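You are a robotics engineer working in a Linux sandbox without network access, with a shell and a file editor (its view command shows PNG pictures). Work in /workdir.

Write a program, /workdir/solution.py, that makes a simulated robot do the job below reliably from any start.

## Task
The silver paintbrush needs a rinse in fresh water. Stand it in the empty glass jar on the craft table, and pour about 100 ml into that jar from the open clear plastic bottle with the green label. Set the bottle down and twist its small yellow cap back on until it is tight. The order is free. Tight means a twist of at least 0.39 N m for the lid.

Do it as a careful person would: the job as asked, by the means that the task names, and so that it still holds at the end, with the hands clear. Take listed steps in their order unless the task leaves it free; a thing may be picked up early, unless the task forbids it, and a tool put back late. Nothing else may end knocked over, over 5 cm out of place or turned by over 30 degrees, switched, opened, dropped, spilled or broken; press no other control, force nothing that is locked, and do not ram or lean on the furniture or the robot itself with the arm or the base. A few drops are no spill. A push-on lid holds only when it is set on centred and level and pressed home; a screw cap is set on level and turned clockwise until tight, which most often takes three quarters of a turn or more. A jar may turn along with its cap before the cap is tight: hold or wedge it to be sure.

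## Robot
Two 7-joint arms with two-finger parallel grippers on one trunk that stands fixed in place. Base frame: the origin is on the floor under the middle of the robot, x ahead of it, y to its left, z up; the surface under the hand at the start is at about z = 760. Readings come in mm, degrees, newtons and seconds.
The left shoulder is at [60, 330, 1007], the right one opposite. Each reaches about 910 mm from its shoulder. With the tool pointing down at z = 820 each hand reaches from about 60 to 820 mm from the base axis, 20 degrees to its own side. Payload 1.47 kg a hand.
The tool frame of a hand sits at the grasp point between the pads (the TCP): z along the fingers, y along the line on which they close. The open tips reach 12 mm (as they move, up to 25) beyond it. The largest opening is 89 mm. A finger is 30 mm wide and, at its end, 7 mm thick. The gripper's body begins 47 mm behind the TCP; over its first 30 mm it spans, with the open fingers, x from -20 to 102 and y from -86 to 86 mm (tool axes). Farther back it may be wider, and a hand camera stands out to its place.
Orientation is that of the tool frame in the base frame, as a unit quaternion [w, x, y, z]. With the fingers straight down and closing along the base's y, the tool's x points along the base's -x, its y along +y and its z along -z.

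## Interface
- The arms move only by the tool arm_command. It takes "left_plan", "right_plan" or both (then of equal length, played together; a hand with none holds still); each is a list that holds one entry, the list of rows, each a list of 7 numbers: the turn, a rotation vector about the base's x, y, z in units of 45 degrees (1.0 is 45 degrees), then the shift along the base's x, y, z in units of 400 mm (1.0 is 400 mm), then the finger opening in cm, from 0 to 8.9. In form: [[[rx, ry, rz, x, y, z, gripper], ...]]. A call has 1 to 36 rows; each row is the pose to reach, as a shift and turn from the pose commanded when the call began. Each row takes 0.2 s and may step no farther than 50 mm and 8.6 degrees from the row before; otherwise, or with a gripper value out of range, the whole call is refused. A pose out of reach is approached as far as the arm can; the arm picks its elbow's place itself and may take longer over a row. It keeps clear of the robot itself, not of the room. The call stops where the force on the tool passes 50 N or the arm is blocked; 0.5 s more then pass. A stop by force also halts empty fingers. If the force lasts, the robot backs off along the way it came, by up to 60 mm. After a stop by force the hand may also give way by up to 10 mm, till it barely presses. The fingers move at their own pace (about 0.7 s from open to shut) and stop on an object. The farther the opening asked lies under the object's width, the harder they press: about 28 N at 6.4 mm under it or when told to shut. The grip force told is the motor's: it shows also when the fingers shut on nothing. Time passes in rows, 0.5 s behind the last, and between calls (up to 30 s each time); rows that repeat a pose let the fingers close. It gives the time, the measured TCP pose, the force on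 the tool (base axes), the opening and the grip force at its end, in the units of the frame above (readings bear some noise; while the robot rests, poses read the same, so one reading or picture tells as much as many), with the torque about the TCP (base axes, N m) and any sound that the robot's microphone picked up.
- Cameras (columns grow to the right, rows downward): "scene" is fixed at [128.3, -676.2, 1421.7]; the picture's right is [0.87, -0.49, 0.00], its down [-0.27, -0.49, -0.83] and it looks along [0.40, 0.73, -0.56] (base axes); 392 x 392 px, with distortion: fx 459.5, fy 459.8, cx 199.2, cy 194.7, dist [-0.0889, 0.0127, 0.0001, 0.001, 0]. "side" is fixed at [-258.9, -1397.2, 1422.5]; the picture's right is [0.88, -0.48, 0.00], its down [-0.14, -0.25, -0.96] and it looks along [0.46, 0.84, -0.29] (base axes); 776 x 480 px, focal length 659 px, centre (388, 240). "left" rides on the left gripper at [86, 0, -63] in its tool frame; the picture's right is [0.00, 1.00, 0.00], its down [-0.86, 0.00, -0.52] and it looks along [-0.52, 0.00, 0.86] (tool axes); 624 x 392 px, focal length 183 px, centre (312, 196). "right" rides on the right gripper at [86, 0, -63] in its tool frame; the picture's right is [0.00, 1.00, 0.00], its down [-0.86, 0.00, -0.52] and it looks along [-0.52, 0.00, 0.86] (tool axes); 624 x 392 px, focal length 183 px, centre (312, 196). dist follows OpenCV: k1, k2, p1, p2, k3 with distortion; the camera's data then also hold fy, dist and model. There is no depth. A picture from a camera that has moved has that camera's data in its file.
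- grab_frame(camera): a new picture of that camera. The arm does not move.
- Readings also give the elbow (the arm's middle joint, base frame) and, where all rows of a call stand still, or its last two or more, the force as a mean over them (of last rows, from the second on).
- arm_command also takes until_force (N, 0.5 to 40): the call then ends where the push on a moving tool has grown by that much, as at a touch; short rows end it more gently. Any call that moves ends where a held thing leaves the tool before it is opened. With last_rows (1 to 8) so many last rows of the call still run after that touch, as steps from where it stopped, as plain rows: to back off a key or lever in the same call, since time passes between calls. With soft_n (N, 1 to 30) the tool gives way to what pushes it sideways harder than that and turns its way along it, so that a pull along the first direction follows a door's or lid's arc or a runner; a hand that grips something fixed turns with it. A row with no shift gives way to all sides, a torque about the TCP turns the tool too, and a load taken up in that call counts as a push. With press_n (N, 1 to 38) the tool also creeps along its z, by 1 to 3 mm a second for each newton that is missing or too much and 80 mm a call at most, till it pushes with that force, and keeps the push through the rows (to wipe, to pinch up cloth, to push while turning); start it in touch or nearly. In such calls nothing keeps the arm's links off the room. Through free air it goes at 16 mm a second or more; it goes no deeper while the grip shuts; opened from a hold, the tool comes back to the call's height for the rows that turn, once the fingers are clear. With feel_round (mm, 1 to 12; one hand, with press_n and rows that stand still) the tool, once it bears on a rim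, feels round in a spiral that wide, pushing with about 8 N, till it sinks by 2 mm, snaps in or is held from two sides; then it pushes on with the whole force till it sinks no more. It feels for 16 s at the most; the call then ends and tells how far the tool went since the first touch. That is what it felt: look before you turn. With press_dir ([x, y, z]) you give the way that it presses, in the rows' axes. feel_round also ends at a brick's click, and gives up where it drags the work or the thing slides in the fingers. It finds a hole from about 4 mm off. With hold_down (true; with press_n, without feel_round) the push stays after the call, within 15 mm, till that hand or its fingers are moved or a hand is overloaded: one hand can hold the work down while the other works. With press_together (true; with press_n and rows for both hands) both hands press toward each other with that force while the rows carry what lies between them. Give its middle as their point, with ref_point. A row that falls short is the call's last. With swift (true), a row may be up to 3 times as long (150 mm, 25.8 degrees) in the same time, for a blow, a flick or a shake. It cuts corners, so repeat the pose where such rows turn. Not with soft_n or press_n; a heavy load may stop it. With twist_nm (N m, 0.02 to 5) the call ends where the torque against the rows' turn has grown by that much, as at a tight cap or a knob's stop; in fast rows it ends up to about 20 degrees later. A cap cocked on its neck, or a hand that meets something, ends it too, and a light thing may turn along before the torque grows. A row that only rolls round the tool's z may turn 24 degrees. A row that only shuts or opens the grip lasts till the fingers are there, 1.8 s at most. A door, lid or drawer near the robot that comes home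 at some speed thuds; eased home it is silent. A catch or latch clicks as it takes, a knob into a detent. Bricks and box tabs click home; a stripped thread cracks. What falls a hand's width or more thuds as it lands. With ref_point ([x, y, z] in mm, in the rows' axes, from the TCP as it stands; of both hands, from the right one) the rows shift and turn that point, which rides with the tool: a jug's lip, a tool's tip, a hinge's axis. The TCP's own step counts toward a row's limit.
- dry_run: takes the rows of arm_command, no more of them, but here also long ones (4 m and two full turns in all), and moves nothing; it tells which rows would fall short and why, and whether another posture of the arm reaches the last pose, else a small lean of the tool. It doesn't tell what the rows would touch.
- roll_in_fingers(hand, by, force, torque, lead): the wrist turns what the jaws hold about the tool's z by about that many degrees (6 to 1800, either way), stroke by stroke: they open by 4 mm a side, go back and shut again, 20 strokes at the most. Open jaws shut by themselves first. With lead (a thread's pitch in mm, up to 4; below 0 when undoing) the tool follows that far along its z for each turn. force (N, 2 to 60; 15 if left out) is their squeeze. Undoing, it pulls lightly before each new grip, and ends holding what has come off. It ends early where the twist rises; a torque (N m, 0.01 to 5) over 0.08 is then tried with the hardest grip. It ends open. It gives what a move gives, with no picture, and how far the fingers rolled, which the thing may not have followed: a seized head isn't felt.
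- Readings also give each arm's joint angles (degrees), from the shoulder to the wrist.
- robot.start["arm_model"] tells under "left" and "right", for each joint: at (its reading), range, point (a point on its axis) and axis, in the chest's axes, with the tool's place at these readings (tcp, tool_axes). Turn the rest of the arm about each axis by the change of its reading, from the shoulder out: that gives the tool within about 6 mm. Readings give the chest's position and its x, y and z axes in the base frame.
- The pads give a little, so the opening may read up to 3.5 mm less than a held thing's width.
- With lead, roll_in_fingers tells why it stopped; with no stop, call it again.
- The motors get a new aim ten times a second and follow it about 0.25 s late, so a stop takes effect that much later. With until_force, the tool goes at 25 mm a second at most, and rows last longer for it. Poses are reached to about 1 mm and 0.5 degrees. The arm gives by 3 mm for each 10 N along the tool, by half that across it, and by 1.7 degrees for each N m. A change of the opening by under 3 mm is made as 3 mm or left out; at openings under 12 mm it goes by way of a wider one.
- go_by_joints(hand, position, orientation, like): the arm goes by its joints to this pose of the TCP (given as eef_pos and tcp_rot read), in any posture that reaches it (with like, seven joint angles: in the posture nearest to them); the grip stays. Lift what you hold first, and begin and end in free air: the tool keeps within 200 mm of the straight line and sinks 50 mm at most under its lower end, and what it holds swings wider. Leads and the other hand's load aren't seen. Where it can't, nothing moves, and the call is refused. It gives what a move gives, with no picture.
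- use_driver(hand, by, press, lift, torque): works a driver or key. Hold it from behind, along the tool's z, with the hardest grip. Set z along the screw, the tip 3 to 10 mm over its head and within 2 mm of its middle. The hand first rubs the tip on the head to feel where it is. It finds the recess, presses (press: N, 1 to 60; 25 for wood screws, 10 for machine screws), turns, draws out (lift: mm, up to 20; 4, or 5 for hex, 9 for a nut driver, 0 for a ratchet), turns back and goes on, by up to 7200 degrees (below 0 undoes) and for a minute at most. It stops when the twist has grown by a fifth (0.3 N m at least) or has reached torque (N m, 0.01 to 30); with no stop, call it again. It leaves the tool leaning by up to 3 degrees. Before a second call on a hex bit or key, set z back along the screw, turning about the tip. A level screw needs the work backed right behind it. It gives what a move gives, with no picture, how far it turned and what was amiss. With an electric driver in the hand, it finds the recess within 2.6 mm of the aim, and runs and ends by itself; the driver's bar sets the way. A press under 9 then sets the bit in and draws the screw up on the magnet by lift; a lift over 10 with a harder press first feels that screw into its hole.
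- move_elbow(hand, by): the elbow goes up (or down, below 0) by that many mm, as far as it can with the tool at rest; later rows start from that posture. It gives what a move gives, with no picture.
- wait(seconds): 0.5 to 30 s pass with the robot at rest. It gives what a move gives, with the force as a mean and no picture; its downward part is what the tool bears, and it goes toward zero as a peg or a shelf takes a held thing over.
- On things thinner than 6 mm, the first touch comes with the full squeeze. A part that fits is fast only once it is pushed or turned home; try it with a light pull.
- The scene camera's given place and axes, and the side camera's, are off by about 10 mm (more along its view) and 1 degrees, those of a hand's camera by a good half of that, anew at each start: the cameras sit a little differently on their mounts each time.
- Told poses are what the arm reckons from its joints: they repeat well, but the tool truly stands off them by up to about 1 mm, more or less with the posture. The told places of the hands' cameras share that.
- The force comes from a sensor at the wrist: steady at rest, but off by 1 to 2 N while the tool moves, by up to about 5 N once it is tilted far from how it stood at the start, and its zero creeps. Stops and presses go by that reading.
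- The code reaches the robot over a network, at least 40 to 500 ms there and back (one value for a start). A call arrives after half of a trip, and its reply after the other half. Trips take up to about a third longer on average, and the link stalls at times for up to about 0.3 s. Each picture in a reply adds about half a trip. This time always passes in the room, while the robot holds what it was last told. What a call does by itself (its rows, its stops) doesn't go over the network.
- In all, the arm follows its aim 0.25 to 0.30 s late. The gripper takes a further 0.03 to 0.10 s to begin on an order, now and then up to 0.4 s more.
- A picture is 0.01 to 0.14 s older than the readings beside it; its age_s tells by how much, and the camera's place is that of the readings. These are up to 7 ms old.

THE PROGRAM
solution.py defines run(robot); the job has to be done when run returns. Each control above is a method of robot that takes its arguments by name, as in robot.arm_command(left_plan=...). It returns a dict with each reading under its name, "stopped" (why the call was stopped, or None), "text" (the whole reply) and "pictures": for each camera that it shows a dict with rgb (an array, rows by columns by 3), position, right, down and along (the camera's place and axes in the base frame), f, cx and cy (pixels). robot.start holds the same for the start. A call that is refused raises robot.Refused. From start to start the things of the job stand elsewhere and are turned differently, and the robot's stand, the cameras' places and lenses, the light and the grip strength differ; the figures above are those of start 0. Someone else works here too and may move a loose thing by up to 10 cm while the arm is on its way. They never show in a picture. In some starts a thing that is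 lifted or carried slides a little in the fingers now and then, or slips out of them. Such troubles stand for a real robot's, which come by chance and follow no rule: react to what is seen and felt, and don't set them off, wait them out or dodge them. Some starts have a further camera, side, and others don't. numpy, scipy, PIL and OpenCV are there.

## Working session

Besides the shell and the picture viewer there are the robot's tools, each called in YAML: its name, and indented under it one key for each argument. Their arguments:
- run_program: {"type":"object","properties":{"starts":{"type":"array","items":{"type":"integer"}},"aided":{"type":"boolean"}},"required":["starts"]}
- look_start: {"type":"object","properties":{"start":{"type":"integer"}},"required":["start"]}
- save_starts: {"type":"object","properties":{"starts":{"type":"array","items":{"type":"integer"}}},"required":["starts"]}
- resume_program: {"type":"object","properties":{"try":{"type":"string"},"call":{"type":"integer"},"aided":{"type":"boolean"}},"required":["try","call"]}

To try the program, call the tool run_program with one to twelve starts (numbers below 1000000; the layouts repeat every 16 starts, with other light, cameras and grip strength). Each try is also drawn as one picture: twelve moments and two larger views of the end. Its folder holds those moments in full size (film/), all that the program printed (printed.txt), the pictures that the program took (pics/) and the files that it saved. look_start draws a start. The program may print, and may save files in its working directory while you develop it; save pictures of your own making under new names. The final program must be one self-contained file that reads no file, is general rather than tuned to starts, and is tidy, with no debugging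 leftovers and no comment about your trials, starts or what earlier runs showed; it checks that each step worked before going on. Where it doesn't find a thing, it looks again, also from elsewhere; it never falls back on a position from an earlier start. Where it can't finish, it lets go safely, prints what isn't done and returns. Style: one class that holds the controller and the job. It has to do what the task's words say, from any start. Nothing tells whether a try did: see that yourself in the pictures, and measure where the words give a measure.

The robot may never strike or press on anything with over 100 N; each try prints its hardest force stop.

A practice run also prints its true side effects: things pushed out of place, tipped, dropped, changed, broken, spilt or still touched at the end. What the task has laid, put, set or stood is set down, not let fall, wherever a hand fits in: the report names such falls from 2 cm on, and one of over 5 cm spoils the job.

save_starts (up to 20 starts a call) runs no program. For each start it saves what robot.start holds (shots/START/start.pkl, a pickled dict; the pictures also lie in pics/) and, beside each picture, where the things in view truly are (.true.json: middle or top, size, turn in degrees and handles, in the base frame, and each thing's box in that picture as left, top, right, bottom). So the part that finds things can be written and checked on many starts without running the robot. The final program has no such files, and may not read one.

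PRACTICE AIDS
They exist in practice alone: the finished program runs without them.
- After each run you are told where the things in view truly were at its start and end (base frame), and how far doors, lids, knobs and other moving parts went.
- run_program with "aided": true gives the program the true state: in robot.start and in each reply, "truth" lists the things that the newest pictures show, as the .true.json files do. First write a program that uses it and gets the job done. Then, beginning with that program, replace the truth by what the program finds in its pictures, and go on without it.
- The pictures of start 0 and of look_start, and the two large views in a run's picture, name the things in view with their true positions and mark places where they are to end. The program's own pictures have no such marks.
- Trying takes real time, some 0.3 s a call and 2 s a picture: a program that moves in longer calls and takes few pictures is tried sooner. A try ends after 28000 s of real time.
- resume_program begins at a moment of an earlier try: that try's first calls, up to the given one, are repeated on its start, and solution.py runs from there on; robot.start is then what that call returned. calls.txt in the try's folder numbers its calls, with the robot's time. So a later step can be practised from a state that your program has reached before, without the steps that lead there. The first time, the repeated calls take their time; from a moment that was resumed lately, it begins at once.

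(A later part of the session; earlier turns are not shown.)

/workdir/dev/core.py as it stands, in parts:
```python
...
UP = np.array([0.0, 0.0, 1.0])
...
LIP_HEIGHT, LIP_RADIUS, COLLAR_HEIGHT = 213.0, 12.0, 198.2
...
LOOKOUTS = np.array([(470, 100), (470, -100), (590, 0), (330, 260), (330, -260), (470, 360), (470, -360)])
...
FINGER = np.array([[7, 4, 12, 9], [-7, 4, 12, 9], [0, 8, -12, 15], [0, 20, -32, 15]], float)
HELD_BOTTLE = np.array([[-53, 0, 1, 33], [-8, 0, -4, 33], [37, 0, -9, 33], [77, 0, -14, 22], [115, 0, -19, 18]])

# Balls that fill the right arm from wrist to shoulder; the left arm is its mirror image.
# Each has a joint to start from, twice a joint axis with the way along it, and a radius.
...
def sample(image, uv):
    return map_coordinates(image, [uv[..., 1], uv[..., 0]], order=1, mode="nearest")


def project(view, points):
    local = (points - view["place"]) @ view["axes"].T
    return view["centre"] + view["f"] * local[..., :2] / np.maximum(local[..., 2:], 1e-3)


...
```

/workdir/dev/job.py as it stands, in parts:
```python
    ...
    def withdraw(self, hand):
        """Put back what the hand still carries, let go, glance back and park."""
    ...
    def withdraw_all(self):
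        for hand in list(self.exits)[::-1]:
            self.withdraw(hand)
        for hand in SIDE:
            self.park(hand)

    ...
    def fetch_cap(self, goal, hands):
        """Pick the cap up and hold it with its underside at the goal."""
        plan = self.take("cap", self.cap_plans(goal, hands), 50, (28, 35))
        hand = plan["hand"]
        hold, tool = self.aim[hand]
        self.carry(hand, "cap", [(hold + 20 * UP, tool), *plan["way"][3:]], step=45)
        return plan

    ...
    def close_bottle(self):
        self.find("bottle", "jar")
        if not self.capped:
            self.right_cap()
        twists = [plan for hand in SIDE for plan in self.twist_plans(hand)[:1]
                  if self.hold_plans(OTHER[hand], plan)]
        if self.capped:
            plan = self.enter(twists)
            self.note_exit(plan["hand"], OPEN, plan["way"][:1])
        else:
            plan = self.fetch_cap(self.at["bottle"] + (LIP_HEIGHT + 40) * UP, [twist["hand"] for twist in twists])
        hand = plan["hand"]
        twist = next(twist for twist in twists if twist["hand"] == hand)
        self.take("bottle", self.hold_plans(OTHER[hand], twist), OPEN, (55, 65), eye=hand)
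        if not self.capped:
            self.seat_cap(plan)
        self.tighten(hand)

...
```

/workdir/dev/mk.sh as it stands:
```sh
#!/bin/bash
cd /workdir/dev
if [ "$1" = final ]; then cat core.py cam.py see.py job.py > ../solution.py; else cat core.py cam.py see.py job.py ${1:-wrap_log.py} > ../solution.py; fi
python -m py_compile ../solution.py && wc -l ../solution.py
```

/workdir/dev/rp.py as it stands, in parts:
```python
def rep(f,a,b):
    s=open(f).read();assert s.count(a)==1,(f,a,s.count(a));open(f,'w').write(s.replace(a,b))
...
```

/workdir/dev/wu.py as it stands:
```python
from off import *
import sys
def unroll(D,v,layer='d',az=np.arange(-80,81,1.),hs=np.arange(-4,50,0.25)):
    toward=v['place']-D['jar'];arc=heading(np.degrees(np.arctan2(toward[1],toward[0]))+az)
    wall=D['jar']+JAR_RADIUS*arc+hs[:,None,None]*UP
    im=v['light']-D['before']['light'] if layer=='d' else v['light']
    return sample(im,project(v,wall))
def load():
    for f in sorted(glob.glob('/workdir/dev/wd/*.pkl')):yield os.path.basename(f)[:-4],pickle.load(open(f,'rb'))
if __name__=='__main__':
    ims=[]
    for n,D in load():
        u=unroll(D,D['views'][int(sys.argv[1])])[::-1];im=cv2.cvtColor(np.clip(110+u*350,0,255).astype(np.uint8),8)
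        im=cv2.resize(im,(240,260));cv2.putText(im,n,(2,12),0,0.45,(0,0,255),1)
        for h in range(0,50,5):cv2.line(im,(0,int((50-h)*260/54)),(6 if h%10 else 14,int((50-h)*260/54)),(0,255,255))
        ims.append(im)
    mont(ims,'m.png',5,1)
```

```bash
cd /workdir/dev; cat cam.py see.py
```

```text
    # ---------------------------------------------------------------- cameras

    def calibrate(self, hand, picture):
        """Find how a hand's camera sits on its mount, from the outline of the open fingers."""
        grey = picture["rgb"].mean(2)
        starts, ends = FINGER_EDGES[:, :1], FINGER_EDGES[:, 1:]
        points = (starts + np.linspace(0, 1, 8)[:, None] * (ends - starts)).reshape(-1, 3)
        ways = np.repeat((ends - starts)[:, 0], 8, 0)
        points, ways = np.r_[points, points * [1, -1, 1]], np.r_[ways, ways * [-1, 1, -1]]

        def pixels(shift, spin, spots=points):
            view = {"place": MOUNT, "axes": Rotation.from_rotvec(spin, degrees=True).as_matrix() @ MOUNT_AXES,
                    "f": picture["f"], "centre": np.array([picture["cx"], picture["cy"]]) - 0.5}
            return project(view, spots - shift)

        error = np.zeros(6)
        normals = unit(pixels(0, error[3:], points + 0.01 * ways) - pixels(0, error[3:])) @ [[0, -1], [1, 0]]
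        steps = np.arange(-21, 22, 1.5)
        shifts = np.array(list(product(steps[3:-3], steps[3:-3], steps))) @ MOUNT_AXES
        spots, shades = pixels(shifts[:, None], error[3:]), np.log(gaussian_filter(grey, 1) + 10)
        contrast = sample(shades, spots + 3 * normals) - sample(shades, spots - 3 * normals)
        error[:3] = shifts[np.clip(contrast, -0.6, 0.6).mean(1).argmax()]

        for reach in (5, 2.5, 2.5):
            spots = pixels(error[:3], error[3:])
            offsets, rises = strongest_rise(gaussian_filter(grey, 0.7), spots, normals, reach)
            edges = spots + offsets[:, None] * normals
            seen = (rises > 8) & (spots[:, 1] < len(grey) - 4)

            def misses(guess):
                miss = np.sum((pixels(guess[:3], guess[3:]) - edges) * normals, 1) * seen / 0.5
                return np.r_[np.sign(miss) * np.sqrt(np.log1p(miss ** 2)), guess / [5, 5, 7, 0.4, 0.4, 0.4]]

            error = least_squares(misses, error).x
        self.mount_error[hand] = error

    def view(self, hand, picture):
        """A picture's brightness and colours, with the true place and axes of its camera."""
        told = np.array([picture["right"], picture["down"], picture["along"]])
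        error = self.mount_error[hand]
        logs = np.log(picture["rgb"].astype(np.float32) + 8)
        light = logs.mean(2)
        colour = logs - light[..., None]
        greyish = (np.abs(colour).max(2) < 0.15) & (light > 4.2) & (light < 5.45)
        if greyish.mean() > 0.01:
            colour -= np.median(colour[greyish], 0)
        green = gaussian_filter(colour[..., 1] - colour[..., 0], 0.7)
        yellow = gaussian_filter(colour[..., 1] - colour[..., 2], 0.6)
        golden = np.interp(-green / np.maximum(yellow, 0.1), [0.03, 0.1, 0.4, 0.6], [0, 1, 1, 0])
        plain = (np.interp(np.hypot(green, yellow), [0.1, 0.25], [1, 0])
                 * np.interp(light - np.median(light), [-0.4, -0.15], [0, 1]))
        return {"place": self.pose(hand)[0] + told.T @ MOUNT_AXES @ (MOUNT + error[:3]),
                "axes": Rotation.from_rotvec(error[3:], degrees=True).as_matrix() @ told,
                "f": picture["f"], "centre": np.array([picture["cx"], picture["cy"]]) - 0.5,
                "light": light, "white": gaussian_filter(logs.min(2), 0.5), "green": green, "yellow": yellow, "plain": plain,
                "gold": golden * np.clip((yellow - 0.1) / 0.6, 0, 1)}

    def look(self, hand):
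        return self.view(hand, self.call("grab_frame", camera=hand)["pictures"][hand])

    # ---------------------------------------------------------------- finding things

    @staticmethod
    def read(view, layer, points):
        """A layer of the view at points in the room; not a number outside the picture."""
        uv = project(view, points)
        return map_coordinates(view[layer], [uv[..., 1], uv[..., 0]], order=1, cval=np.nan)

    @staticmethod
    def outline(view, places, radius, low, high):
        """Points round the silhouettes of upright cylinders."""
        toward = view["place"] - places
        facing = np.degrees(np.arctan2(toward[:, 1:2], toward[:, :1]))
        seen = np.degrees(np.arccos(np.minimum(radius / np.hypot(toward[:, :1], toward[:, 1:2]), 1)))
        arc, side = np.linspace(-0.9, 0.9, 10), np.linspace(0.2, 0.8, 3)
        angles = facing + np.hstack([seen * arc, 180 + (180 - seen) * arc, seen * np.repeat([1, -1], 3)])
        heights = low + (high - low) * np.r_[0 * arc, 0 * arc + 1, side, side]
        return places[:, None] + radius * heading(angles) + heights[:, None] * UP

    def edge(self, view, layer, places, radius, low, high, margin):
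        """A layer just inside and just outside the silhouettes of upright cylinders."""
        return [self.read(view, layer, self.outline(view, places, radius + m, low - m, high + m))
                for m in (-margin, margin)]

    def match_jar(self, view, places, margin):
        inside, outside = self.edge(view, "green", places, 41.5, 2, JAR_HEIGHT, margin)
        pale = np.interp(inside, [0.16, 0.25], [1, 0]) * np.interp(outside, [-0.15, -0.06], [0.4, 1])
        return np.nan_to_num(np.clip((inside - outside) / 0.07, -1, 1) * pale).mean(1)

    def match_gold(self, view, places, margin, low, high):
        inside, outside = self.edge(view, "yellow", places, CAP_RADIUS + 0.4, low, high, margin)
        step = (inside - outside) / (np.abs(inside) + np.abs(outside) + 0.3)
        gold = self.read(view, "gold", self.outline(view, places, CAP_RADIUS - 4, low + 2, high - 1))
        return np.nan_to_num(step).mean(1) * np.minimum(3 * np.nan_to_num(gold).mean(1), 1)

    def match_cap(self, view, places, margin):
        around = np.nan_to_num(self.read(view, "light", self.outline(view, places, 25, 0, CAP_HEIGHT)))
        return self.match_gold(view, places, margin, 0, CAP_HEIGHT - 1.2) / (1 + 3 * around.std(1))

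    def match_capped(self, view, places, margin):
        return self.match_gold(view, places, margin, COLLAR_HEIGHT - 2, LIP_HEIGHT + 5)

    def match_bottle(self, view, places, margin):
        """A thin yellow ring at the collar's height, best with a pale label below it."""
        circle = heading(np.arange(0, 360, 12))
        collar, *beside = (self.read(view, "yellow", places[:, None] + radius * circle + COLLAR_HEIGHT * UP)
                           for radius in (15, 19 + margin, 12 - margin))
        ring = np.nan_to_num(np.tanh((collar - np.maximum(*beside)) / 0.18)).mean(1)
        below, label, above = (self.read(view, "light", self.outline(view, places, 30, z, z)[:, 2:8])
                               for z in (50, 90, 128))
        pale = np.nan_to_num(np.clip((label - np.maximum(below, above)) / 0.12, -1, 1)).mean(1)
        return ring * (1 + 0.4 * np.maximum(pale, 0))

    def best_place(self, match, views, middle, reach, coarse):
        """The place on the table where a thing fits the views best, and how well it fits."""
        for step in (coarse, coarse / 3, 0.4):
            xs, ys = (np.arange(-half, half + 0.01, step) for half in np.broadcast_to(reach, 2))
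            places = middle + np.stack(np.meshgrid(xs, ys, 0), -1).reshape(-1, 3)
            fits = []
            for view in views:
                margin = max(0.7 * step, 1.2 * np.linalg.norm(middle - view["place"]) / view["f"])
                fits.append(np.concatenate([match(view, part, min(margin, 6))
                                            for part in np.array_split(places, len(places) // 5000 + 1)]))
            best = np.sum(np.maximum(fits, 0) ** (2 if step == coarse else 1), 0).argmax()
            middle, reach = places[best], 1.4 * step
        return middle, np.array(fits)[:, best]

    def match_brush(self, view, ends, alongs, margin):
        """A white ridge that starts as a point on a calm ground and thickens along its way.

        In bright light it stands out on one side only, against its shadow.
        """
        steps = np.r_[-14:0:4, 2:30:5, 35:141:7][:, None]
        points = ends[:, None] + steps * alongs[:, None]
        sideways = unit(np.cross(alongs, view["place"] - ends))[:, None]
        half = np.interp(steps, [0, 100], [1.3, 5.3])
        drops = [self.read(view, "white", points + side * np.maximum(half - margin, 0) * sideways)
                 - self.read(view, "white", points + side * (half + margin) * sideways)
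                 for side in (1, -1)]
        ridge = np.minimum(*drops) + 0.2 * np.clip(np.maximum(*drops), 0, 0.2)
        ridge = np.nan_to_num(np.tanh(ridge / 0.06))
        point = ridge[:, 4:10].mean(1) - np.maximum(ridge[:, :4], 0).mean(1) / 2
        ground = np.hstack([self.read(view, "plain", points[:, :12:2] + k * sideways)
                            for k in (-18, -9, 9, 18)])
        bare = np.nan_to_num(ground).mean(1) ** 2
        return np.sqrt(np.maximum(point, 0)) * ridge[:, 10:].mean(1) * (0.5 + 0.5 * bare)

    def best_brush(self, views, middle, reach, pitches):
        """The handle's end and the direction that fit the views best, and how well they fit."""
        def lying(end, yaw, pitch):
            return end, unit(heading(yaw) + np.tan(np.radians(pitch))[..., None] * UP)

        def fits(view, guesses):
            margin = 1.2 * np.linalg.norm(middle - view["place"]) / view["f"]
            parts = np.array_split(guesses, len(guesses) // 10000 + 1)
            return np.concatenate([self.match_brush(view, *lying(part[:, :3], *part[:, 3:].T), margin)
                                   for part in parts])

        view = views[-1]
        ridges = cv2.morphologyEx(gaussian_filter(view["white"], 0.6), cv2.MORPH_TOPHAT, np.ones((7, 7)))
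        pixels = np.argwhere((ridges > 0.03) & (gaussian_filter(view["plain"], 4) > 0.65))[:, ::-1]
        rays = np.c_[(pixels - view["centre"]) / view["f"], np.ones(len(pixels))] @ view["axes"]
        ends = view["place"] + rays * (TABLE + 2 - view["place"][2]) / np.minimum(rays[:, 2:], -0.01)
        ends = ends[np.all(np.abs(ends - middle)[:, :2] < reach, 1)]
        ends = np.r_[ends[::len(ends) // 6000 + 1], [middle]]
        yaws = np.arange(0, 360, 4)
        guesses = np.c_[np.repeat(ends, len(yaws), 0), np.tile(yaws, len(ends))]
        guesses = np.c_[guesses, np.full(len(guesses), pitches[0])]
        leaders = guesses[np.argsort(fits(view, guesses))[-60 // len(pitches):]]
        for step in (1.5, 0.8, 0.4):
            grid = np.arange(-2, 2.1) * step
            guesses = np.array([
                [*best[:3] + 3 * a * heading(best[3]) + b * heading(best[3] + 90), best[3] + c, pitch]
                for best in leaders for a, b, c, pitch in product(grid, grid, np.r_[grid, grid / 2], pitches)])
            marks = np.array([fits(view, guesses) for view in views])
            leaders = guesses[[marks.sum(0).argmax()]]
        return *lying(leaders[0, :3], *leaders[0, 3:]), marks[:, marks.sum(0).argmax()]

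    def water_added(self, view, before, already):
        """The ml that came into the jar between two views from one place, or 0 if none shows.

        Water lights up the near wall a little, from the former level to the present one. Above
        that band, as far as the far wall, its surface is dark or mirrors bright lights.
        """
        toward = view["place"] - self.at["jar"]
        arc = heading(np.degrees(np.arctan2(toward[1], toward[0])) + np.arange(-54, 55, 3))
        heights = np.arange(-6, 85, 0.25)
        wall = self.at["jar"] + JAR_RADIUS * arc + heights[:, None, None] * UP
        rays = wall - view["place"]
        across = -2 * JAR_RADIUS * np.sum(rays * arc, -1) / np.sum(rays[..., :2] ** 2, -1)
        far_heights = np.maximum(heights[:, None] + across * rays[..., 2], heights[0])
        now, then = (sample(gaussian_filter(one["light"], 0.6), project(view, wall)) for one in (view, before))
        ground = np.percentile(then[(heights > 10) & (heights < 45)], 30)
        mirrored = (then > ground + 0.25) & (now - then < np.median(now - then) - 0.1)
        change = now - np.where(mirrored, ground, then)
        change -= np.percentile(change, 35)
        band = np.interp(change, [0.05, 0.13, 0.36, 0.5], [-1, 1, 1, 0])
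        surface = np.interp(change, [-0.12, -0.04, 0.04, 0.12, 0.36, 0.5], [0.5, -0.1, -0.1, 0.3, 0.3, 1.2])
        behind = np.histogram(far_heights, np.r_[heights, JAR_HEIGHT], weights=surface)[0]
        lit = np.cumsum(band.sum(1))
        level_fits = lit + np.cumsum(behind - surface.sum(1))
        former = np.abs(heights - JAR_FLOOR - already / ML_PER_MM + 1.5) < 4.5
        low = np.argmin(np.where(former, lit, np.inf))
        return max(ML_PER_MM * (heights[low + level_fits[low:].argmax()] - heights[low]) - 4, 0)

    def shows_open_side(self, view):
        """A cap that lies open side up has a bright rim round a dark inside."""
        rim, inside = (self.read(view, "light", self.at["cap"] + CAP_HEIGHT * UP
                                 + radius * heading(np.arange(0, 360, 15))) for radius in (14.5, 8))
        return np.median(rim) - np.median(inside) > 0.15

    def match_collar(self, view, hand):
        """Shifts (tool frame) by which the held bottle's collar may have crept, and how well each fits."""
        place, tool = self.pose(hand)
        up, ahead = unit(np.array([[1, 0, -DIP], [DIP, 0, 1]]))
        creeps = np.array(list(product(np.arange(-75, 7, 1.5), np.arange(-33, 19, 1.5)))) @ [up, ahead]
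        circle = heading(np.arange(0, 360, 15))[:, :2] @ [ahead, [0, 1, 0]]
        middles = (COLLAR_HEIGHT - GRIP_HEIGHT) * up - GRIP_DEPTH * ahead + creeps
        ring = place + (middles[:, None] + 15 * circle) @ tool.T
        sideways = unit(np.cross(np.cross(up, circle) @ tool.T, ring - view["place"]))
        collar, *beside = (self.read(view, "yellow", ring + k * sideways) for k in (0, 7, -7))
        return creeps, np.nan_to_num(np.tanh((collar - np.mean(beside, 0)) / 0.5)).mean(1)

    def check_bottle(self, hand):
        """The collar comes into the hand's own picture only once the bottle has slid down."""
        creeps, fits = self.match_collar(self.look(hand), hand)
        if fits[creeps[:, 0] < -MOST_CREEP].max() > 0.3 or self.width(hand) < 55:
            raise RuntimeError("the bottle has slid in the fingers")

    def follow_collar(self, view, hand):
        """Note from the other hand's view how far the collar of the held bottle has crept."""
        creeps, fits = self.match_collar(view, hand)
        creep = creeps[fits.argmax()]
        rival = fits[np.linalg.norm(creeps - creep, axis=1) > 15].max()
        if fits.max() > max(0.27, 1.4 * rival) and np.linalg.norm(creep - self.creep) > 6:
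            if creep[0] < -MOST_CREEP - 10:
                raise RuntimeError("the bottle has slid in the fingers")
            self.creep = creep

    def brush_stands(self, view, before):
        """Tell whether a slim thing that leans from floor to rim has come into the jar."""
        change = dict(view, white=view["white"] - before["white"])
        out, fits = heading(np.arange(0, 360, 3))[:, None], []
        for foot, rim in product((-38, -34, -30), (28, 32, 36)):
            along = unit((rim - foot) * out + (JAR_HEIGHT - JAR_FLOOR) * UP)
            line = self.at["jar"] + foot * out + JAR_FLOOR * UP + np.arange(50, 191, 5)[:, None] * along
            sideways = 9 * unit(np.cross(along, view["place"] - line))
            on, *off = (self.read(change, "white", line + k * sideways) for k in (0, 1, -1))
            ridge = np.maximum(on - np.maximum(*off), np.minimum(*off) - on)
            fits.append(np.nan_to_num(np.tanh(ridge / 0.06)).mean(1).max())
        return max(fits) > 0.55

    def cap_sits_on_neck(self, view):
        return self.best_place(self.match_capped, [view], self.at["bottle"], 6, 4)[1][0] > 0.45

    def locate(self, name, views, near):
        """Look for a thing near its last place or all over the table; tell whether it was seen.

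        A faint match counts where the thing was expected; elsewhere it leaves the place in doubt.
        """
        middle, reach = (self.at[name], 125) if near else (TABLE_MIDDLE, TABLE_REACH)
        kind = "capped" if name == "bottle" and self.capped else name
        faint, clear, step = FITS[kind]
        if name == "brush":
            place, along, fits = self.best_brush(views, middle, reach, [5])
        else:
            place, fits = self.best_place(getattr(self, "match_" + kind), views, middle, reach, step)
        expected = near and np.linalg.norm(place - middle) < LEEWAY[name]
        if fits.max() < (faint if expected else clear):
            self.unsure.add(name)
            return False
        if name == "brush":
            self.brush_views = (self.brush_views if expected else []) + views
            if expected:
                _, along, _ = self.best_brush(self.brush_views, place, 10, np.arange(0, 17, 1.5))
            self.brush_along = along
        self.at[name] = place
        self.unsure.discard(name)
        return True

    def survey(self, name):
        """Views from one lookout after another, beginning near a thing's last place."""
        last = self.at.get(name, TABLE_MIDDLE)
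        remote = np.linalg.norm(LOOKOUTS - last[:2], axis=1) + self.dice.uniform(0, 150 * self.variety, len(LOOKOUTS))
        for spot in LOOKOUTS[remote.argsort()]:
            hand = "left" if spot[1] > 0 else "right"
            hand = OTHER[hand] if hand in self.exits else hand
            options = [{"way": [(np.r_[spot, TABLE + 310], self.leaning(180 + swing, 0))] * 2,
                        "cost": abs(swing) / 20} for swing in range(-60, 61, 30)]
            plans = self.plan(hand, options, OPEN, [])
            if plans:
                self.enter(plans)
                view = self.look(hand)
                self.park(hand)
                yield view

    def find(self, *names):
        """Look all over the table for the things whose places are in doubt."""
        for name in [name for name in names if name in self.unsure]:
            for view in self.survey(name):
                if name == "cap" and self.cap_sits_on_neck(view):
                    self.capped = True
                    break
                if self.locate(name, [view], False):
                    if name == "cap":
                        self.cap_flipped = self.shows_open_side(view)
                    break
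            else:
                if name == "bottle" and self.capped:
                    self.capped, self.turned = False, 0.0
                    self.unsure.add("cap")
                    raise RuntimeError("the bottle is not seen with its cap on")
                raise LookupError(f"the {name} is nowhere to be seen")

    def confirm(self, hand, name):
        """Look at a thing once more and refine its place, which must still suit the plan."""
        view, before = self.look(hand), self.at[name]
        if not self.locate(name, [view], True):
            self.poor_views.append(view["place"])
            raise RuntimeError(f"the {name} is not seen where it was")
        if np.linalg.norm(self.at[name] - before) >= LEEWAY[name]:
            raise RuntimeError(f"the {name} is not where it was")
        if name == "cap" and np.linalg.norm(view["place"] - before) < 240:
            expected, self.cap_flipped = self.cap_flipped, self.shows_open_side(view)
            if self.cap_flipped != expected:
                raise RuntimeError("the cap lies the other way up")
        return view
```

```bash
cd /workdir/dev; sed -n 300,326p core.py; cat rp.py; ./mk.sh
```

```text
        q, miss = self.solve(hand, q, places[goal, 0], tools[goal, 0], 4)
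        grouped = q.reshape(len(firsts), len(seeds), 7)
        alike = np.abs(grouped[:, :, None] - grouped[:, None]).max(-1) < 0.35
        alike &= (miss < 0.01).reshape(len(firsts), 1, len(seeds))
        miss[np.tril(alike, -1).any(-1).ravel()] = 1
        everything = [name for name in SOLIDS if name in self.at]
        start_gap = self.clearance(hand, current[None], self.opening[hand], robot_balls, everything)
        for share in np.linspace(0.1, 1, 10):
            left = np.flatnonzero(miss < 0.01)
            if not len(left):
                return []
            gap = self.clearance(hand, current + share * (q[left] - current), self.opening[hand],
                                 robot_balls, everything)
            miss[left[gap < min(20, start_gap[0] - 2)]] = 1
        pick = (entry.reshape(-1, 1) * len(seeds) + np.arange(len(seeds))).ravel()
        which = np.repeat(np.arange(len(options)), len(seeds))
        q, miss = q[pick], miss[pick]

        q, which = q[miss < 0.01], which[miss < 0.01]
        postures = q[:, None]
        worst = np.tile([1e3, 1e3, 0.0], (len(q), 1))
        for leg in range(1, places.shape[1]):
            shift = places[:, leg] - places[:, leg - 1]
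            spin = Rotation.from_matrix(tools[:, leg] @ tools[:, leg - 1].transpose(0, 2, 1)).as_rotvec()
            size = np.maximum(np.linalg.norm(shift, axis=1) / 40, np.linalg.norm(spin, axis=1) / 0.17)
            count = int(size[which].max(initial=0)) + 1
            for k in range(1, count + 1):
def rep(f,a,b):
    s=open(f).read();assert s.count(a)==1,(f,a,s.count(a));open(f,'w').write(s.replace(a,b))
def between(f,a,b,new):
    s=open(f).read();i=s.index(a);k=s.index(b,i);open(f,'w').write(s[:i]+new+s[k:])
1324 ../solution.py
```

```bash
cd /workdir/dev; cat > e.py <<'E'
from rp import *
rep('job.py','''        for hand in list(self.exits)[::-1]:
            self.withdraw(hand)
''','''        for hand in list(self.exits)[::-1]:
            with suppress(self.robot.Refused):
                self.withdraw(hand)
''')
rep('job.py','''            plan = self.fetch_cap(self.at["bottle"] + (LIP_HEIGHT + 40) * UP, [twist["hand"] for twist in twists])
''','''            goal = self.at["bottle"] + (LIP_HEIGHT + 40) * UP
            plan = self.fetch_cap(goal, [twist["hand"] for twist in twists])
''')
rep('cam.py','''                "light": light, "white": gaussian_filter(logs.min(2), 0.5), "green": green, "yellow": yellow, "plain": plain,
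                "gold": golden * np.clip((yellow - 0.1) / 0.6, 0, 1)}''','''                "light": light, "white": gaussian_filter(logs.min(2), 0.5), "plain": plain,
                "green": green, "yellow": yellow, "gold": golden * np.clip((yellow - 0.1) / 0.6, 0, 1)}''')
rep('see.py','''        remote = np.linalg.norm(LOOKOUTS - last[:2], axis=1) + self.dice.uniform(0, 150 * self.variety, len(LOOKOUTS))
''','''        remote = np.linalg.norm(LOOKOUTS - last[:2], axis=1)
        remote += self.dice.uniform(0, 150 * self.variety, len(LOOKOUTS))
''')
rep('see.py','''        now, then = (sample(gaussian_filter(one["light"], 0.6), project(view, wall)) for one in (view, before))
''','''        pixels = project(view, wall)
        now, then = (sample(gaussian_filter(one["light"], 0.6), pixels) for one in (view, before))
''')
rep('see.py','''                for best in leaders for a, b, c, pitch in product(grid, grid, np.r_[grid, grid / 2], pitches)])
''','''                for best, a, b, c, pitch in product(leaders, grid, grid, np.r_[grid, grid / 2], pitches)])
''')
rep('core.py','''HELD_BOTTLE = np.array([[-53, 0, 1, 33], [-8, 0, -4, 33], [37, 0, -9, 33], [77, 0, -14, 22], [115, 0, -19, 18]])
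''','''HELD_BOTTLE = np.array([
    [-53, 0, 1, 33], [-8, 0, -4, 33], [37, 0, -9, 33], [77, 0, -14, 22], [115, 0, -19, 18]])
''')
E
python e.py; ./mk.sh final; awk 'length>110{print FILENAME":"FNR": "length}' ../solution.py; python -m pyflakes ../solution.py 2>&1 | head; for c in $(grep -oE '^[A-Z_, ]+ =' ../solution.py | tr -d '=,' ); do n=$(grep -cw $c ../solution.py); [ $n -lt 2 ] && echo unused $c; done; ./mk.sh
```

```text
1257 ../solution.py
python3.13: No module named pyflakes
1329 ../solution.py
```

run_program:
  starts: [100,101,102,103,104,105,106,107]

```text
start 100: the program ran to its end; ended at 399 s after 198 calls; force stops 0; side effects: none; picture: runs/024_start100/film.png
truly, at the start (base frame, mm): round paintbrush middle [676.0, -51.0, 777.0], turned 90.0 degrees; rinse jar top [306.0, -317.0, 765.0], turned 71.0 degrees; water bottle middle [379.0, -12.0, 866.0], turned -51.0 degrees; rinsing jar middle [306.0, -317.0, 810.0], turned 71.0 degrees; lid middle [400.0, 70.0, 766.0], turned -90.0 degrees
truly, at the end (base frame, mm): round paintbrush middle [303.0, -299.0, 851.0], turned -83.0 degrees; rinse jar top [307.0, -322.0, 765.0], turned 71.0 degrees; water bottle middle [378.0, -13.0, 866.0], turned -48.0 degrees; rinsing jar middle [307.0, -322.0, 810.0], turned 71.0 degrees; lid middle [378.0, -13.0, 970.0], turned 2.0 degrees
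weighed 71 drift 10 seen 106
poured 106 t 398.9 calls 198 looks 55

start 101: the program ran to its end; ended at 386 s after 197 calls; force stops 0; side effects: none; picture: runs/024_start101/film.png
truly, at the start (base frame, mm): round paintbrush middle [626.0, -51.0, 777.0], turned 90.0 degrees; rinse jar top [357.0, -420.0, 765.0], turned -53.0 degrees; water bottle middle [231.0, 78.0, 866.0], turned -74.0 degrees; rinsing jar middle [357.0, -420.0, 810.0], turned -53.0 degrees; lid middle [350.0, 70.0, 766.0], turned -90.0 degrees; sepia paint pan middle [571.0, 133.0, 774.0], turned -60.0 degrees; rust paint pan middle [544.0, 180.0, 774.0], turned -60.0 degrees; black paint pan middle [598.0, 85.0, 774.0], turned -60.0 degrees; ochre paint pan middle [517.0, 228.0, 773.0], turned -60.0 degrees; white paint pan middle [626.0, 37.0, 774.0], turned -60.0 degrees; navy paint pan middle [608.0, 154.0, 774.0], turned -60.0 degrees; balloon card middle [596.0, -38.0, 760.0], turned -90.0 degrees; violet paint pan middle [581.0, 201.0, 774.0], turned -60.0 degrees; indigo paint pan middle [635.0, 106.0, 774.0], turned -60.0 degrees; cobalt paint pan middle [554.0, 249.0, 773.0], turned -60.0 degrees; watercolour box middle [623.0, 162.0, 770.0], turned -60.0 degrees
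truly, at the end (base frame, mm): round paintbrush middle [350.0, -441.0, 852.0], turned 81.0 degrees; rinse jar top [357.0, -419.0, 765.0], turned -53.0 degrees; water bottle middle [228.0, 80.0, 866.0], turned -68.0 degrees; rinsing jar middle [357.0, -419.0, 810.0], turned -53.0 degrees; lid middle [228.0, 80.0, 970.0], turned 8.0 degrees; sponge middle [515.0, 420.0, 776.0]; happy birthday stamp middle [525.0, -520.0, 774.0], turned -86.0 degrees
truly, parts that move: stamp press lid turns from 0 (shut) to 178 (open) degrees: -0.2 at the start, -0.2 to -0.2 on the way, -0.2 at the end
weighed 112 drift 20 seen 104
poured 104 t 385.5 calls 197 looks 54

start 102: the program ran to its end; ended at 438 s after 186 calls; force stops 0; side effects: none; picture: runs/024_start102/film.png
truly, at the start (base frame, mm): round paintbrush middle [626.0, -51.0, 777.0], turned 90.0 degrees; rinse jar top [264.0, -340.0, 765.0], turned 90.0 degrees; water bottle middle [263.0, 13.0, 866.0], turned -48.0 degrees; rinsing jar middle [264.0, -340.0, 810.0], turned 90.0 degrees; lid middle [350.0, 70.0, 766.0], turned -90.0 degrees
truly, at the end (base frame, mm): round paintbrush middle [261.0, -321.0, 852.0], turned -81.0 degrees; rinse jar top [265.0, -344.0, 765.0], turned 90.0 degrees; water bottle middle [258.0, 17.0, 866.0], turned -60.0 degrees; rinsing jar middle [265.0, -344.0, 810.0], turned 90.0 degrees; sponge middle [515.0, 420.0, 776.0]; lid middle [258.0, 17.0, 970.0], turned 6.0 degrees; happy birthday stamp middle [525.0, -520.0, 774.0], turned -86.0 degrees
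weighed 71 drift 31 seen 96
poured 96 t 437.5 calls 186 looks 49

start 103: the program ran to its end; ended at 523 s after 225 calls; force stops 0; side effects: none; picture: runs/024_start103/film.png
truly, at the start (base frame, mm): round paintbrush middle [676.0, -2.0, 777.0], turned 90.0 degrees; rinse jar top [350.0, -198.0, 765.0], turned 133.0 degrees; water bottle middle [424.0, -17.0, 866.0], turned 94.0 degrees; rinsing jar middle [350.0, -198.0, 810.0], turned 133.0 degrees; lid middle [400.0, 120.0, 766.0], turned -90.0 degrees
truly, at the end (base frame, mm): round paintbrush middle [386.0, -113.0, 852.0], turned -61.0 degrees; rinse jar top [397.0, -134.0, 765.0], turned 137.0 degrees; water bottle middle [426.0, -18.0, 866.0], turned 91.0 degrees; rinsing jar middle [397.0, -134.0, 810.0], turned 137.0 degrees
! pour 27 62.8 the jar is not where it was ['watch_jar', 'confirm']
weighed 133 drift -20 seen 105
poured 105 t 523.1 calls 225 looks 59

start 104: the program ran to its end; ended at 491 s after 232 calls; force stops 0; side effects: none; picture: runs/024_start104/film.png
truly, at the start (base frame, mm): round paintbrush middle [626.0, 48.0, 777.0], turned 90.0 degrees; rinse jar top [359.0, -322.0, 765.0], turned 80.0 degrees; water bottle middle [396.0, 290.0, 866.0], turned -25.0 degrees; rinsing jar middle [359.0, -322.0, 810.0], turned 80.0 degrees; lid middle [350.0, 170.0, 766.0], turned -90.0 degrees
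truly, at the end (base frame, mm): round paintbrush middle [332.0, -248.0, 852.0], turned 39.0 degrees; water bottle middle [397.0, 292.0, 866.0], turned -25.0 degrees; rinsing jar middle [352.0, -236.0, 810.0], turned 78.0 degrees; lid middle [397.0, 292.0, 970.0], turned 2.0 degrees; happy birthday stamp middle [525.0, -420.0, 774.0], turned -86.0 degrees; sponge middle [515.0, 520.0, 776.0]; ochre paint pan middle [517.0, 328.0, 773.0], turned -60.0 degrees
! pour 27 62.1 the jar is not seen where it was ['watch_jar', 'confirm']
weighed 133 drift 10 seen 98
poured 98 t 490.6 calls 232 looks 61

start 105: the program ran to its end; ended at 401 s after 210 calls; force stops 0; side effects: none; picture: runs/024_start105/film.png
truly, at the start (base frame, mm): round paintbrush middle [626.0, 48.0, 777.0], turned 90.0 degrees; rinse jar top [257.0, -64.0, 765.0], turned -158.0 degrees; water bottle middle [555.0, -40.0, 866.0], turned 97.0 degrees; rinsing jar middle [257.0, -64.0, 810.0], turned -158.0 degrees; lid middle [350.0, 170.0, 766.0], turned -90.0 degrees; rust paint pan middle [544.0, 280.0, 774.0], turned -60.0 degrees; sepia paint pan middle [571.0, 233.0, 774.0], turned -60.0 degrees; ochre paint pan middle [517.0, 328.0, 773.0], turned -60.0 degrees; black paint pan middle [598.0, 185.0, 774.0], turned -60.0 degrees; white paint pan middle [626.0, 137.0, 774.0], turned -60.0 degrees; violet paint pan middle [581.0, 301.0, 774.0], turned -60.0 degrees; navy paint pan middle [608.0, 253.0, 774.0], turned -60.0 degrees; balloon card middle [596.0, 62.0, 760.0], turned -90.0 degrees; cobalt paint pan middle [554.0, 349.0, 773.0], turned -60.0 degrees; indigo paint pan middle [635.0, 206.0, 774.0], turned -60.0 degrees; watercolour box middle [623.0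, 262.0, 770.0], turned -60.0 degrees
truly, at the end (base frame, mm): round paintbrush middle [237.0, -76.0, 852.0], turned 40.0 degrees; rinse jar top [257.0, -64.0, 765.0], turned -158.0 degrees; water bottle middle [554.0, -38.0, 866.0], turned 91.0 degrees; rinsing jar middle [257.0, -64.0, 810.0], turned -158.0 degrees; happy birthday stamp middle [525.0, -420.0, 774.0], turned -86.0 degrees; sponge middle [515.0, 520.0, 776.0]; ochre paint pan middle [517.0, 328.0, 773.0], turned -60.0 degrees
weighed 71 drift -10 seen 97
poured 97 t 400.8 calls 210 looks 59

start 106: the program ran to its end; ended at 481 s after 225 calls; force stops 0; side effects: none; picture: runs/024_start106/film.png
truly, at the start (base frame, mm): round paintbrush middle [626.0, 49.0, 777.0], turned 90.0 degrees; rinse jar top [367.0, -314.0, 765.0], turned 159.0 degrees; water bottle middle [241.0, -31.0, 866.0], turned 141.0 degrees; rinsing jar middle [367.0, -314.0, 810.0], turned 159.0 degrees; sponge middle [515.0, 520.0, 776.0]; ochre paint pan middle [517.0, 328.0, 773.0], turned -60.0 degrees; cobalt paint pan middle [554.0, 349.0, 773.0], turned -60.0 degrees
truly, at the end (base frame, mm): round paintbrush middle [273.0, -293.0, 852.0], turned 39.0 degrees; rinse jar top [292.0, -279.0, 765.0], turned 158.0 degrees; water bottle middle [240.0, -30.0, 866.0], turned 137.0 degrees; rinsing jar middle [292.0, -279.0, 810.0], turned 158.0 degrees; happy birthday stamp middle [525.0, -420.0, 774.0], turned -86.0 degrees; lid middle [240.0, -30.0, 970.0], turned 6.0 degrees; sponge middle [515.0, 520.0, 776.0]; ochre paint pan middle [517.0, 328.0, 773.0], turned -60.0 degrees
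truly, parts that move: stamp press lid turns from 0 (shut) to 178 (open) degrees: -0.2 at the start, -0.2 to -0.2 on the way, -0.2 at the end
! pour 27 57.8 the jar is not where it was ['watch_jar', 'confirm']
weighed 82 drift -10 seen 94
poured 94 t 480.8 calls 225 looks 59

start 107: the program ran to its end; ended at 407 s after 190 calls; force stops 0; side effects: none; picture: runs/024_start107/film.png
truly, at the start (base frame, mm): round paintbrush middle [676.0, -2.0, 777.0], turned 90.0 degrees; rinse jar top [321.0, 46.0, 765.0], turned -3.0 degrees; water bottle middle [550.0, -83.0, 866.0], turned 16.0 degrees; rinsing jar middle [321.0, 46.0, 810.0], turned -3.0 degrees; lid middle [400.0, 120.0, 766.0], turned -90.0 degrees; ochre paint pan middle [567.0, 278.0, 773.0], turned -60.0 degrees; rust paint pan middle [594.0, 230.0, 774.0], turned -60.0 degrees; sepia paint pan middle [621.0, 183.0, 774.0], turned -60.0 degrees; cobalt paint pan middle [604.0, 299.0, 773.0], turned -60.0 degrees; violet paint pan middle [631.0, 251.0, 774.0], turned -60.0 degrees
truly, at the end (base frame, mm): round paintbrush middle [339.0, 35.0, 852.0], turned 159.0 degrees; rinse jar top [318.0, 47.0, 765.0], turned -3.0 degrees; water bottle middle [551.0, -82.0, 866.0], turned 15.0 degrees; rinsing jar middle [318.0, 47.0, 810.0], turned -3.0 degrees
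weighed 92 drift 10 seen 106
poured 106 t 406.9 calls 190 looks 51
```

```bash
cd /workdir/dev; cat wd.py | head -40; cat wf.py; python wd.py; python wf.py -1 024; ls ../runs/024_start103 ../runs/024_start103/film
```

```text
# extract cropped pour data
from off import *
for run in [r for r in RUNS if r[:3]>='015']:
    if os.path.exists(f'wd/{run}.pkl'):continue
    j,L=from_run(run)
    B=[i for i,l in enumerate(L) if l['tag']=='confirm<dose']
    if not B:continue
    b=B[-1];G=[i for i,l in enumerate(L) if l['tag'] in('gauge<dose','dose<pour') and i>b]
    if not G:continue
    c=L[G[0]]['at']['jar'];vb=V(j,L[b]);u=project(vb,np.r_[ring(c,55,-10),ring(c,55,110)]);lo=np.maximum(u.min(0).astype(int)-4,0);hi=u.max(0).astype(int)+4
    def keep(v):
        o={k:v[k] for k in('place','axes','f')};o['centre']=v['centre']-lo
        for k in('light','rgb','green','yellow'):o[k]=v[k][lo[1]:hi[1],lo[0]:hi[0]].copy()
        return o
    hand=OTHER[L[b]['cam']]
    pickle.dump(dict(jar=c,true=tp(L[b],'jar') if 'jar' in L[b]['truth'] else c,before=keep(vb),views=[keep(V(j,L[g])) for g in G],t=[L[g]['now']['t'] for g in G],F=[L[g]['now'][hand+'_wrist_force'][2] for g in G]),open(f'wd/{run}.pkl','wb'))
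from off import *
from wu import load
import sys
ims=[]
for n,D in load():
    if len(sys.argv)>2 and n[:3]<sys.argv[2]:continue
    v=D['views'][int(sys.argv[1])];c=D['jar'];t=v['place']-c;right=unit(np.cross(UP,t));up=unit(np.cross(t,right))
    d=cv2.cvtColor(np.clip(110+(v['light']-D['before']['light'])*300,0,255).astype(np.uint8),8)
    im=plane(v,c+20*UP,right,-up,(-50,50),(-55,45),2.1,d);el=np.degrees(np.arcsin((t[2]-20)/np.linalg.norm(t)))
    cv2.putText(im,f"{n[1:3]}_{n[9:]} {np.linalg.norm(t):.0f} {el:.0f}",(2,12),0,0.45,(0,0,255),1);ims.append(im)
mont(ims,'m.png',6,1)
../runs/024_start103:
calls.txt
film
film.png
log.pkl
out.txt
pics
printed.txt
solution.py

../runs/024_start103/film:
00_0s.png
01_33s.png
02_52s.png
03_89s.png
04_117s.png
05_154s.png
06_183s.png
07_231s.png
08_282s.png
09_350s.png
10_446s.png
11_523s.png
```

View /workdir/runs/024_start103/film.png

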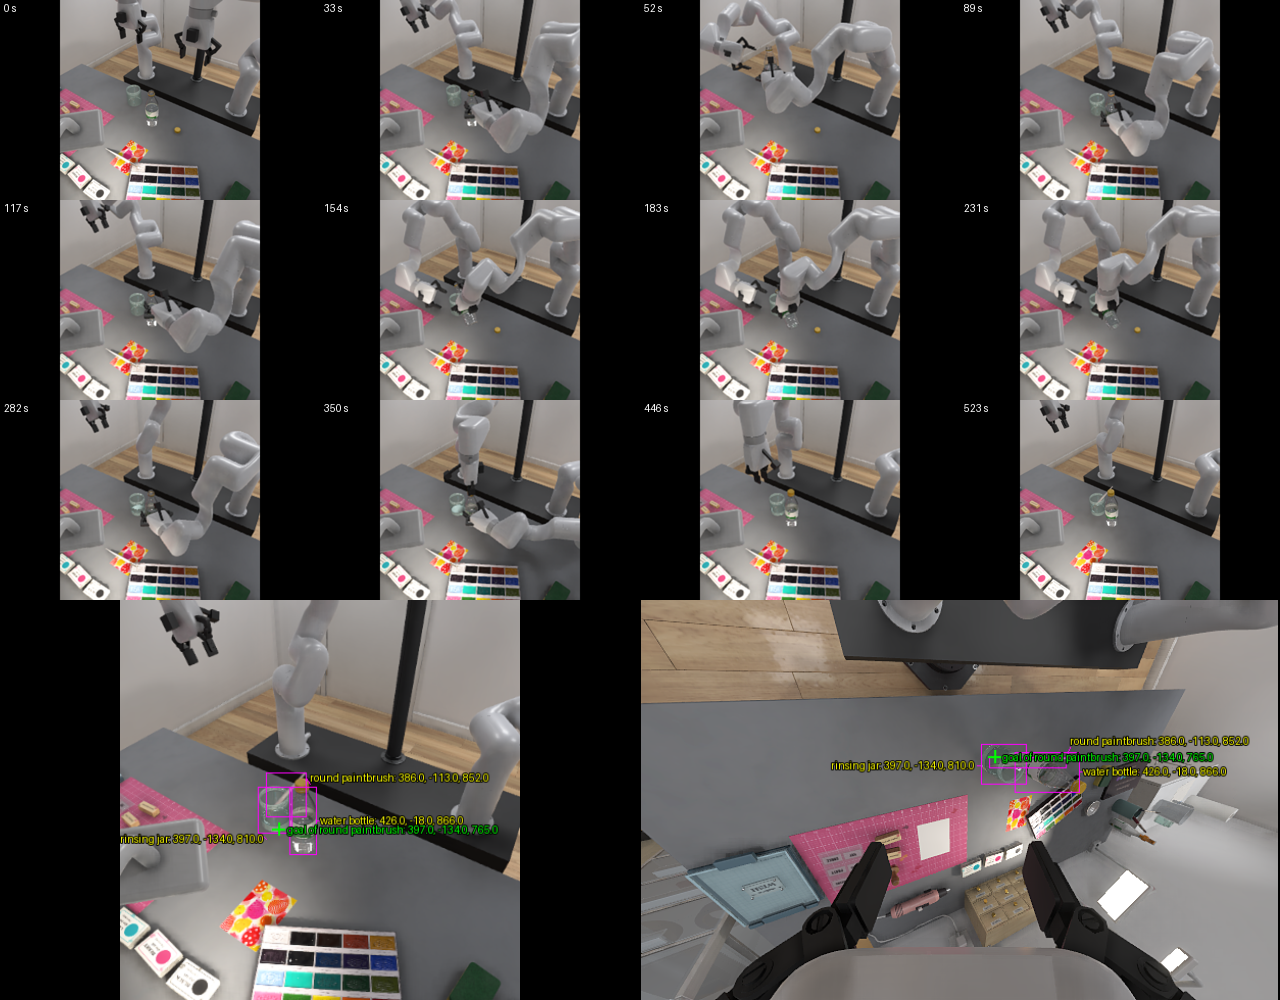

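View /workdir/dev/m.png

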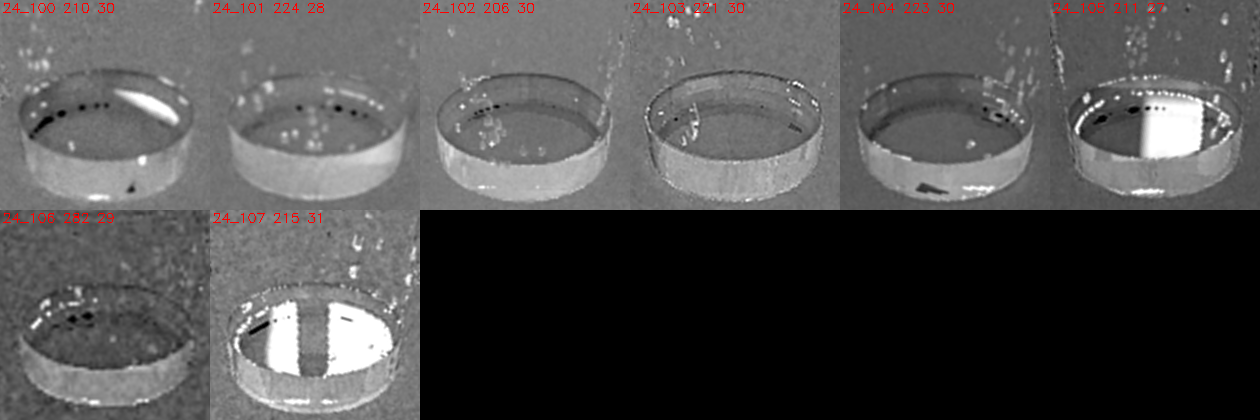

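```bash
cd /workdir/runs; for d in 024_*; do echo $d; grep -E "^[0-9]+ rol" $d/out.txt | cut -c1-330; done; ls 024_start103/pics | head; ls 024_start103/pics | wc -l; head -30 024_start103/calls.txt
```

```text
024_start100
149 rol l 282.8 [377.5, -11.7, 990.3] F [0.1, -0.2, -0.2] w 47.2 the twist at the wrist rose to the torque asked for ['fingers rolled: 279.0', 'strokes: 4']
024_start101
148 rol r 280.3 [227.3, 79.1, 991.1] F [0.2, 0.3, 0.3] w 47.5 the twist at the wrist rose to the torque asked for ['fingers rolled: 264.0', 'strokes: 4']
024_start102
137 rol l 310.2 [258.1, 17.3, 990.8] F [0.1, 0.2, 0.2] w 46.2 the twist at the wrist rose to the torque asked for ['fingers rolled: 216.0', 'strokes: 3']
024_start103
176 rol r 398.2 [425.7, -18.1, 991.7] F [0.2, -0.6, 0.6] w 47.5 the twist at the wrist rose to the torque asked for ['fingers rolled: 262.0', 'strokes: 4']
024_start104
183 rol l 374.0 [396.9, 292.8, 991.6] F [-0.3, -0.9, -0.1] w 46.4 the twist at the wrist rose to the torque asked for ['fingers rolled: 244.0', 'strokes: 4']
024_start105
161 rol r 292.8 [553.8, -40.2, 990.5] F [0.3, 0.0, 0.1] w 47.1 the twist at the wrist rose to the torque asked for ['fingers rolled: 240.0', 'strokes: 3']
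024_start106
176 rol l 357.0 [239.7, -29.0, 990.8] F [0.4, -0.4, -0.8] w 47.7 the twist at the wrist rose to the torque asked for ['fingers rolled: 248.0', 'strokes: 4']
024_start107
141 rol r 287.8 [551.1, -83.3, 990.8] F [-0.9, 0.5, -0.3] w 47.6 the twist at the wrist rose to the torque asked for ['fingers rolled: 261.0', 'strokes: 4']
000_left.json
000_left.png
000_right.json
000_right.png
000_scene.json
000_scene.png
000_side.json
000_side.png
016_left.json
016_left.png
122
1 3.8 s arm_command
2 4.8 s arm_command
3 6.8 s go_by_joints
4 7.0 s dry_run
5 8.1 s arm_command
6 9.1 s arm_command
7 10.2 s arm_command
8 12.2 s go_by_joints
9 12.5 s dry_run
10 13.5 s arm_command
11 24.7 s go_by_joints
12 25.0 s dry_run
13 25.2 s grab_frame
14 26.5 s arm_command
15 32.8 s arm_command
16 33.1 s grab_frame
17 39.7 s arm_command
18 41.6 s arm_command
19 44.1 s arm_command
20 44.4 s grab_frame
21 46.8 s arm_command
22 47.0 s grab_frame
23 52.3 s go_by_joints
24 52.6 s dry_run
25 52.9 s grab_frame
26 62.8 s arm_command
27 63.1 s grab_frame
28 64.3 s arm_command
29 67.6 s arm_command
30 71.0 s go_by_joints
```

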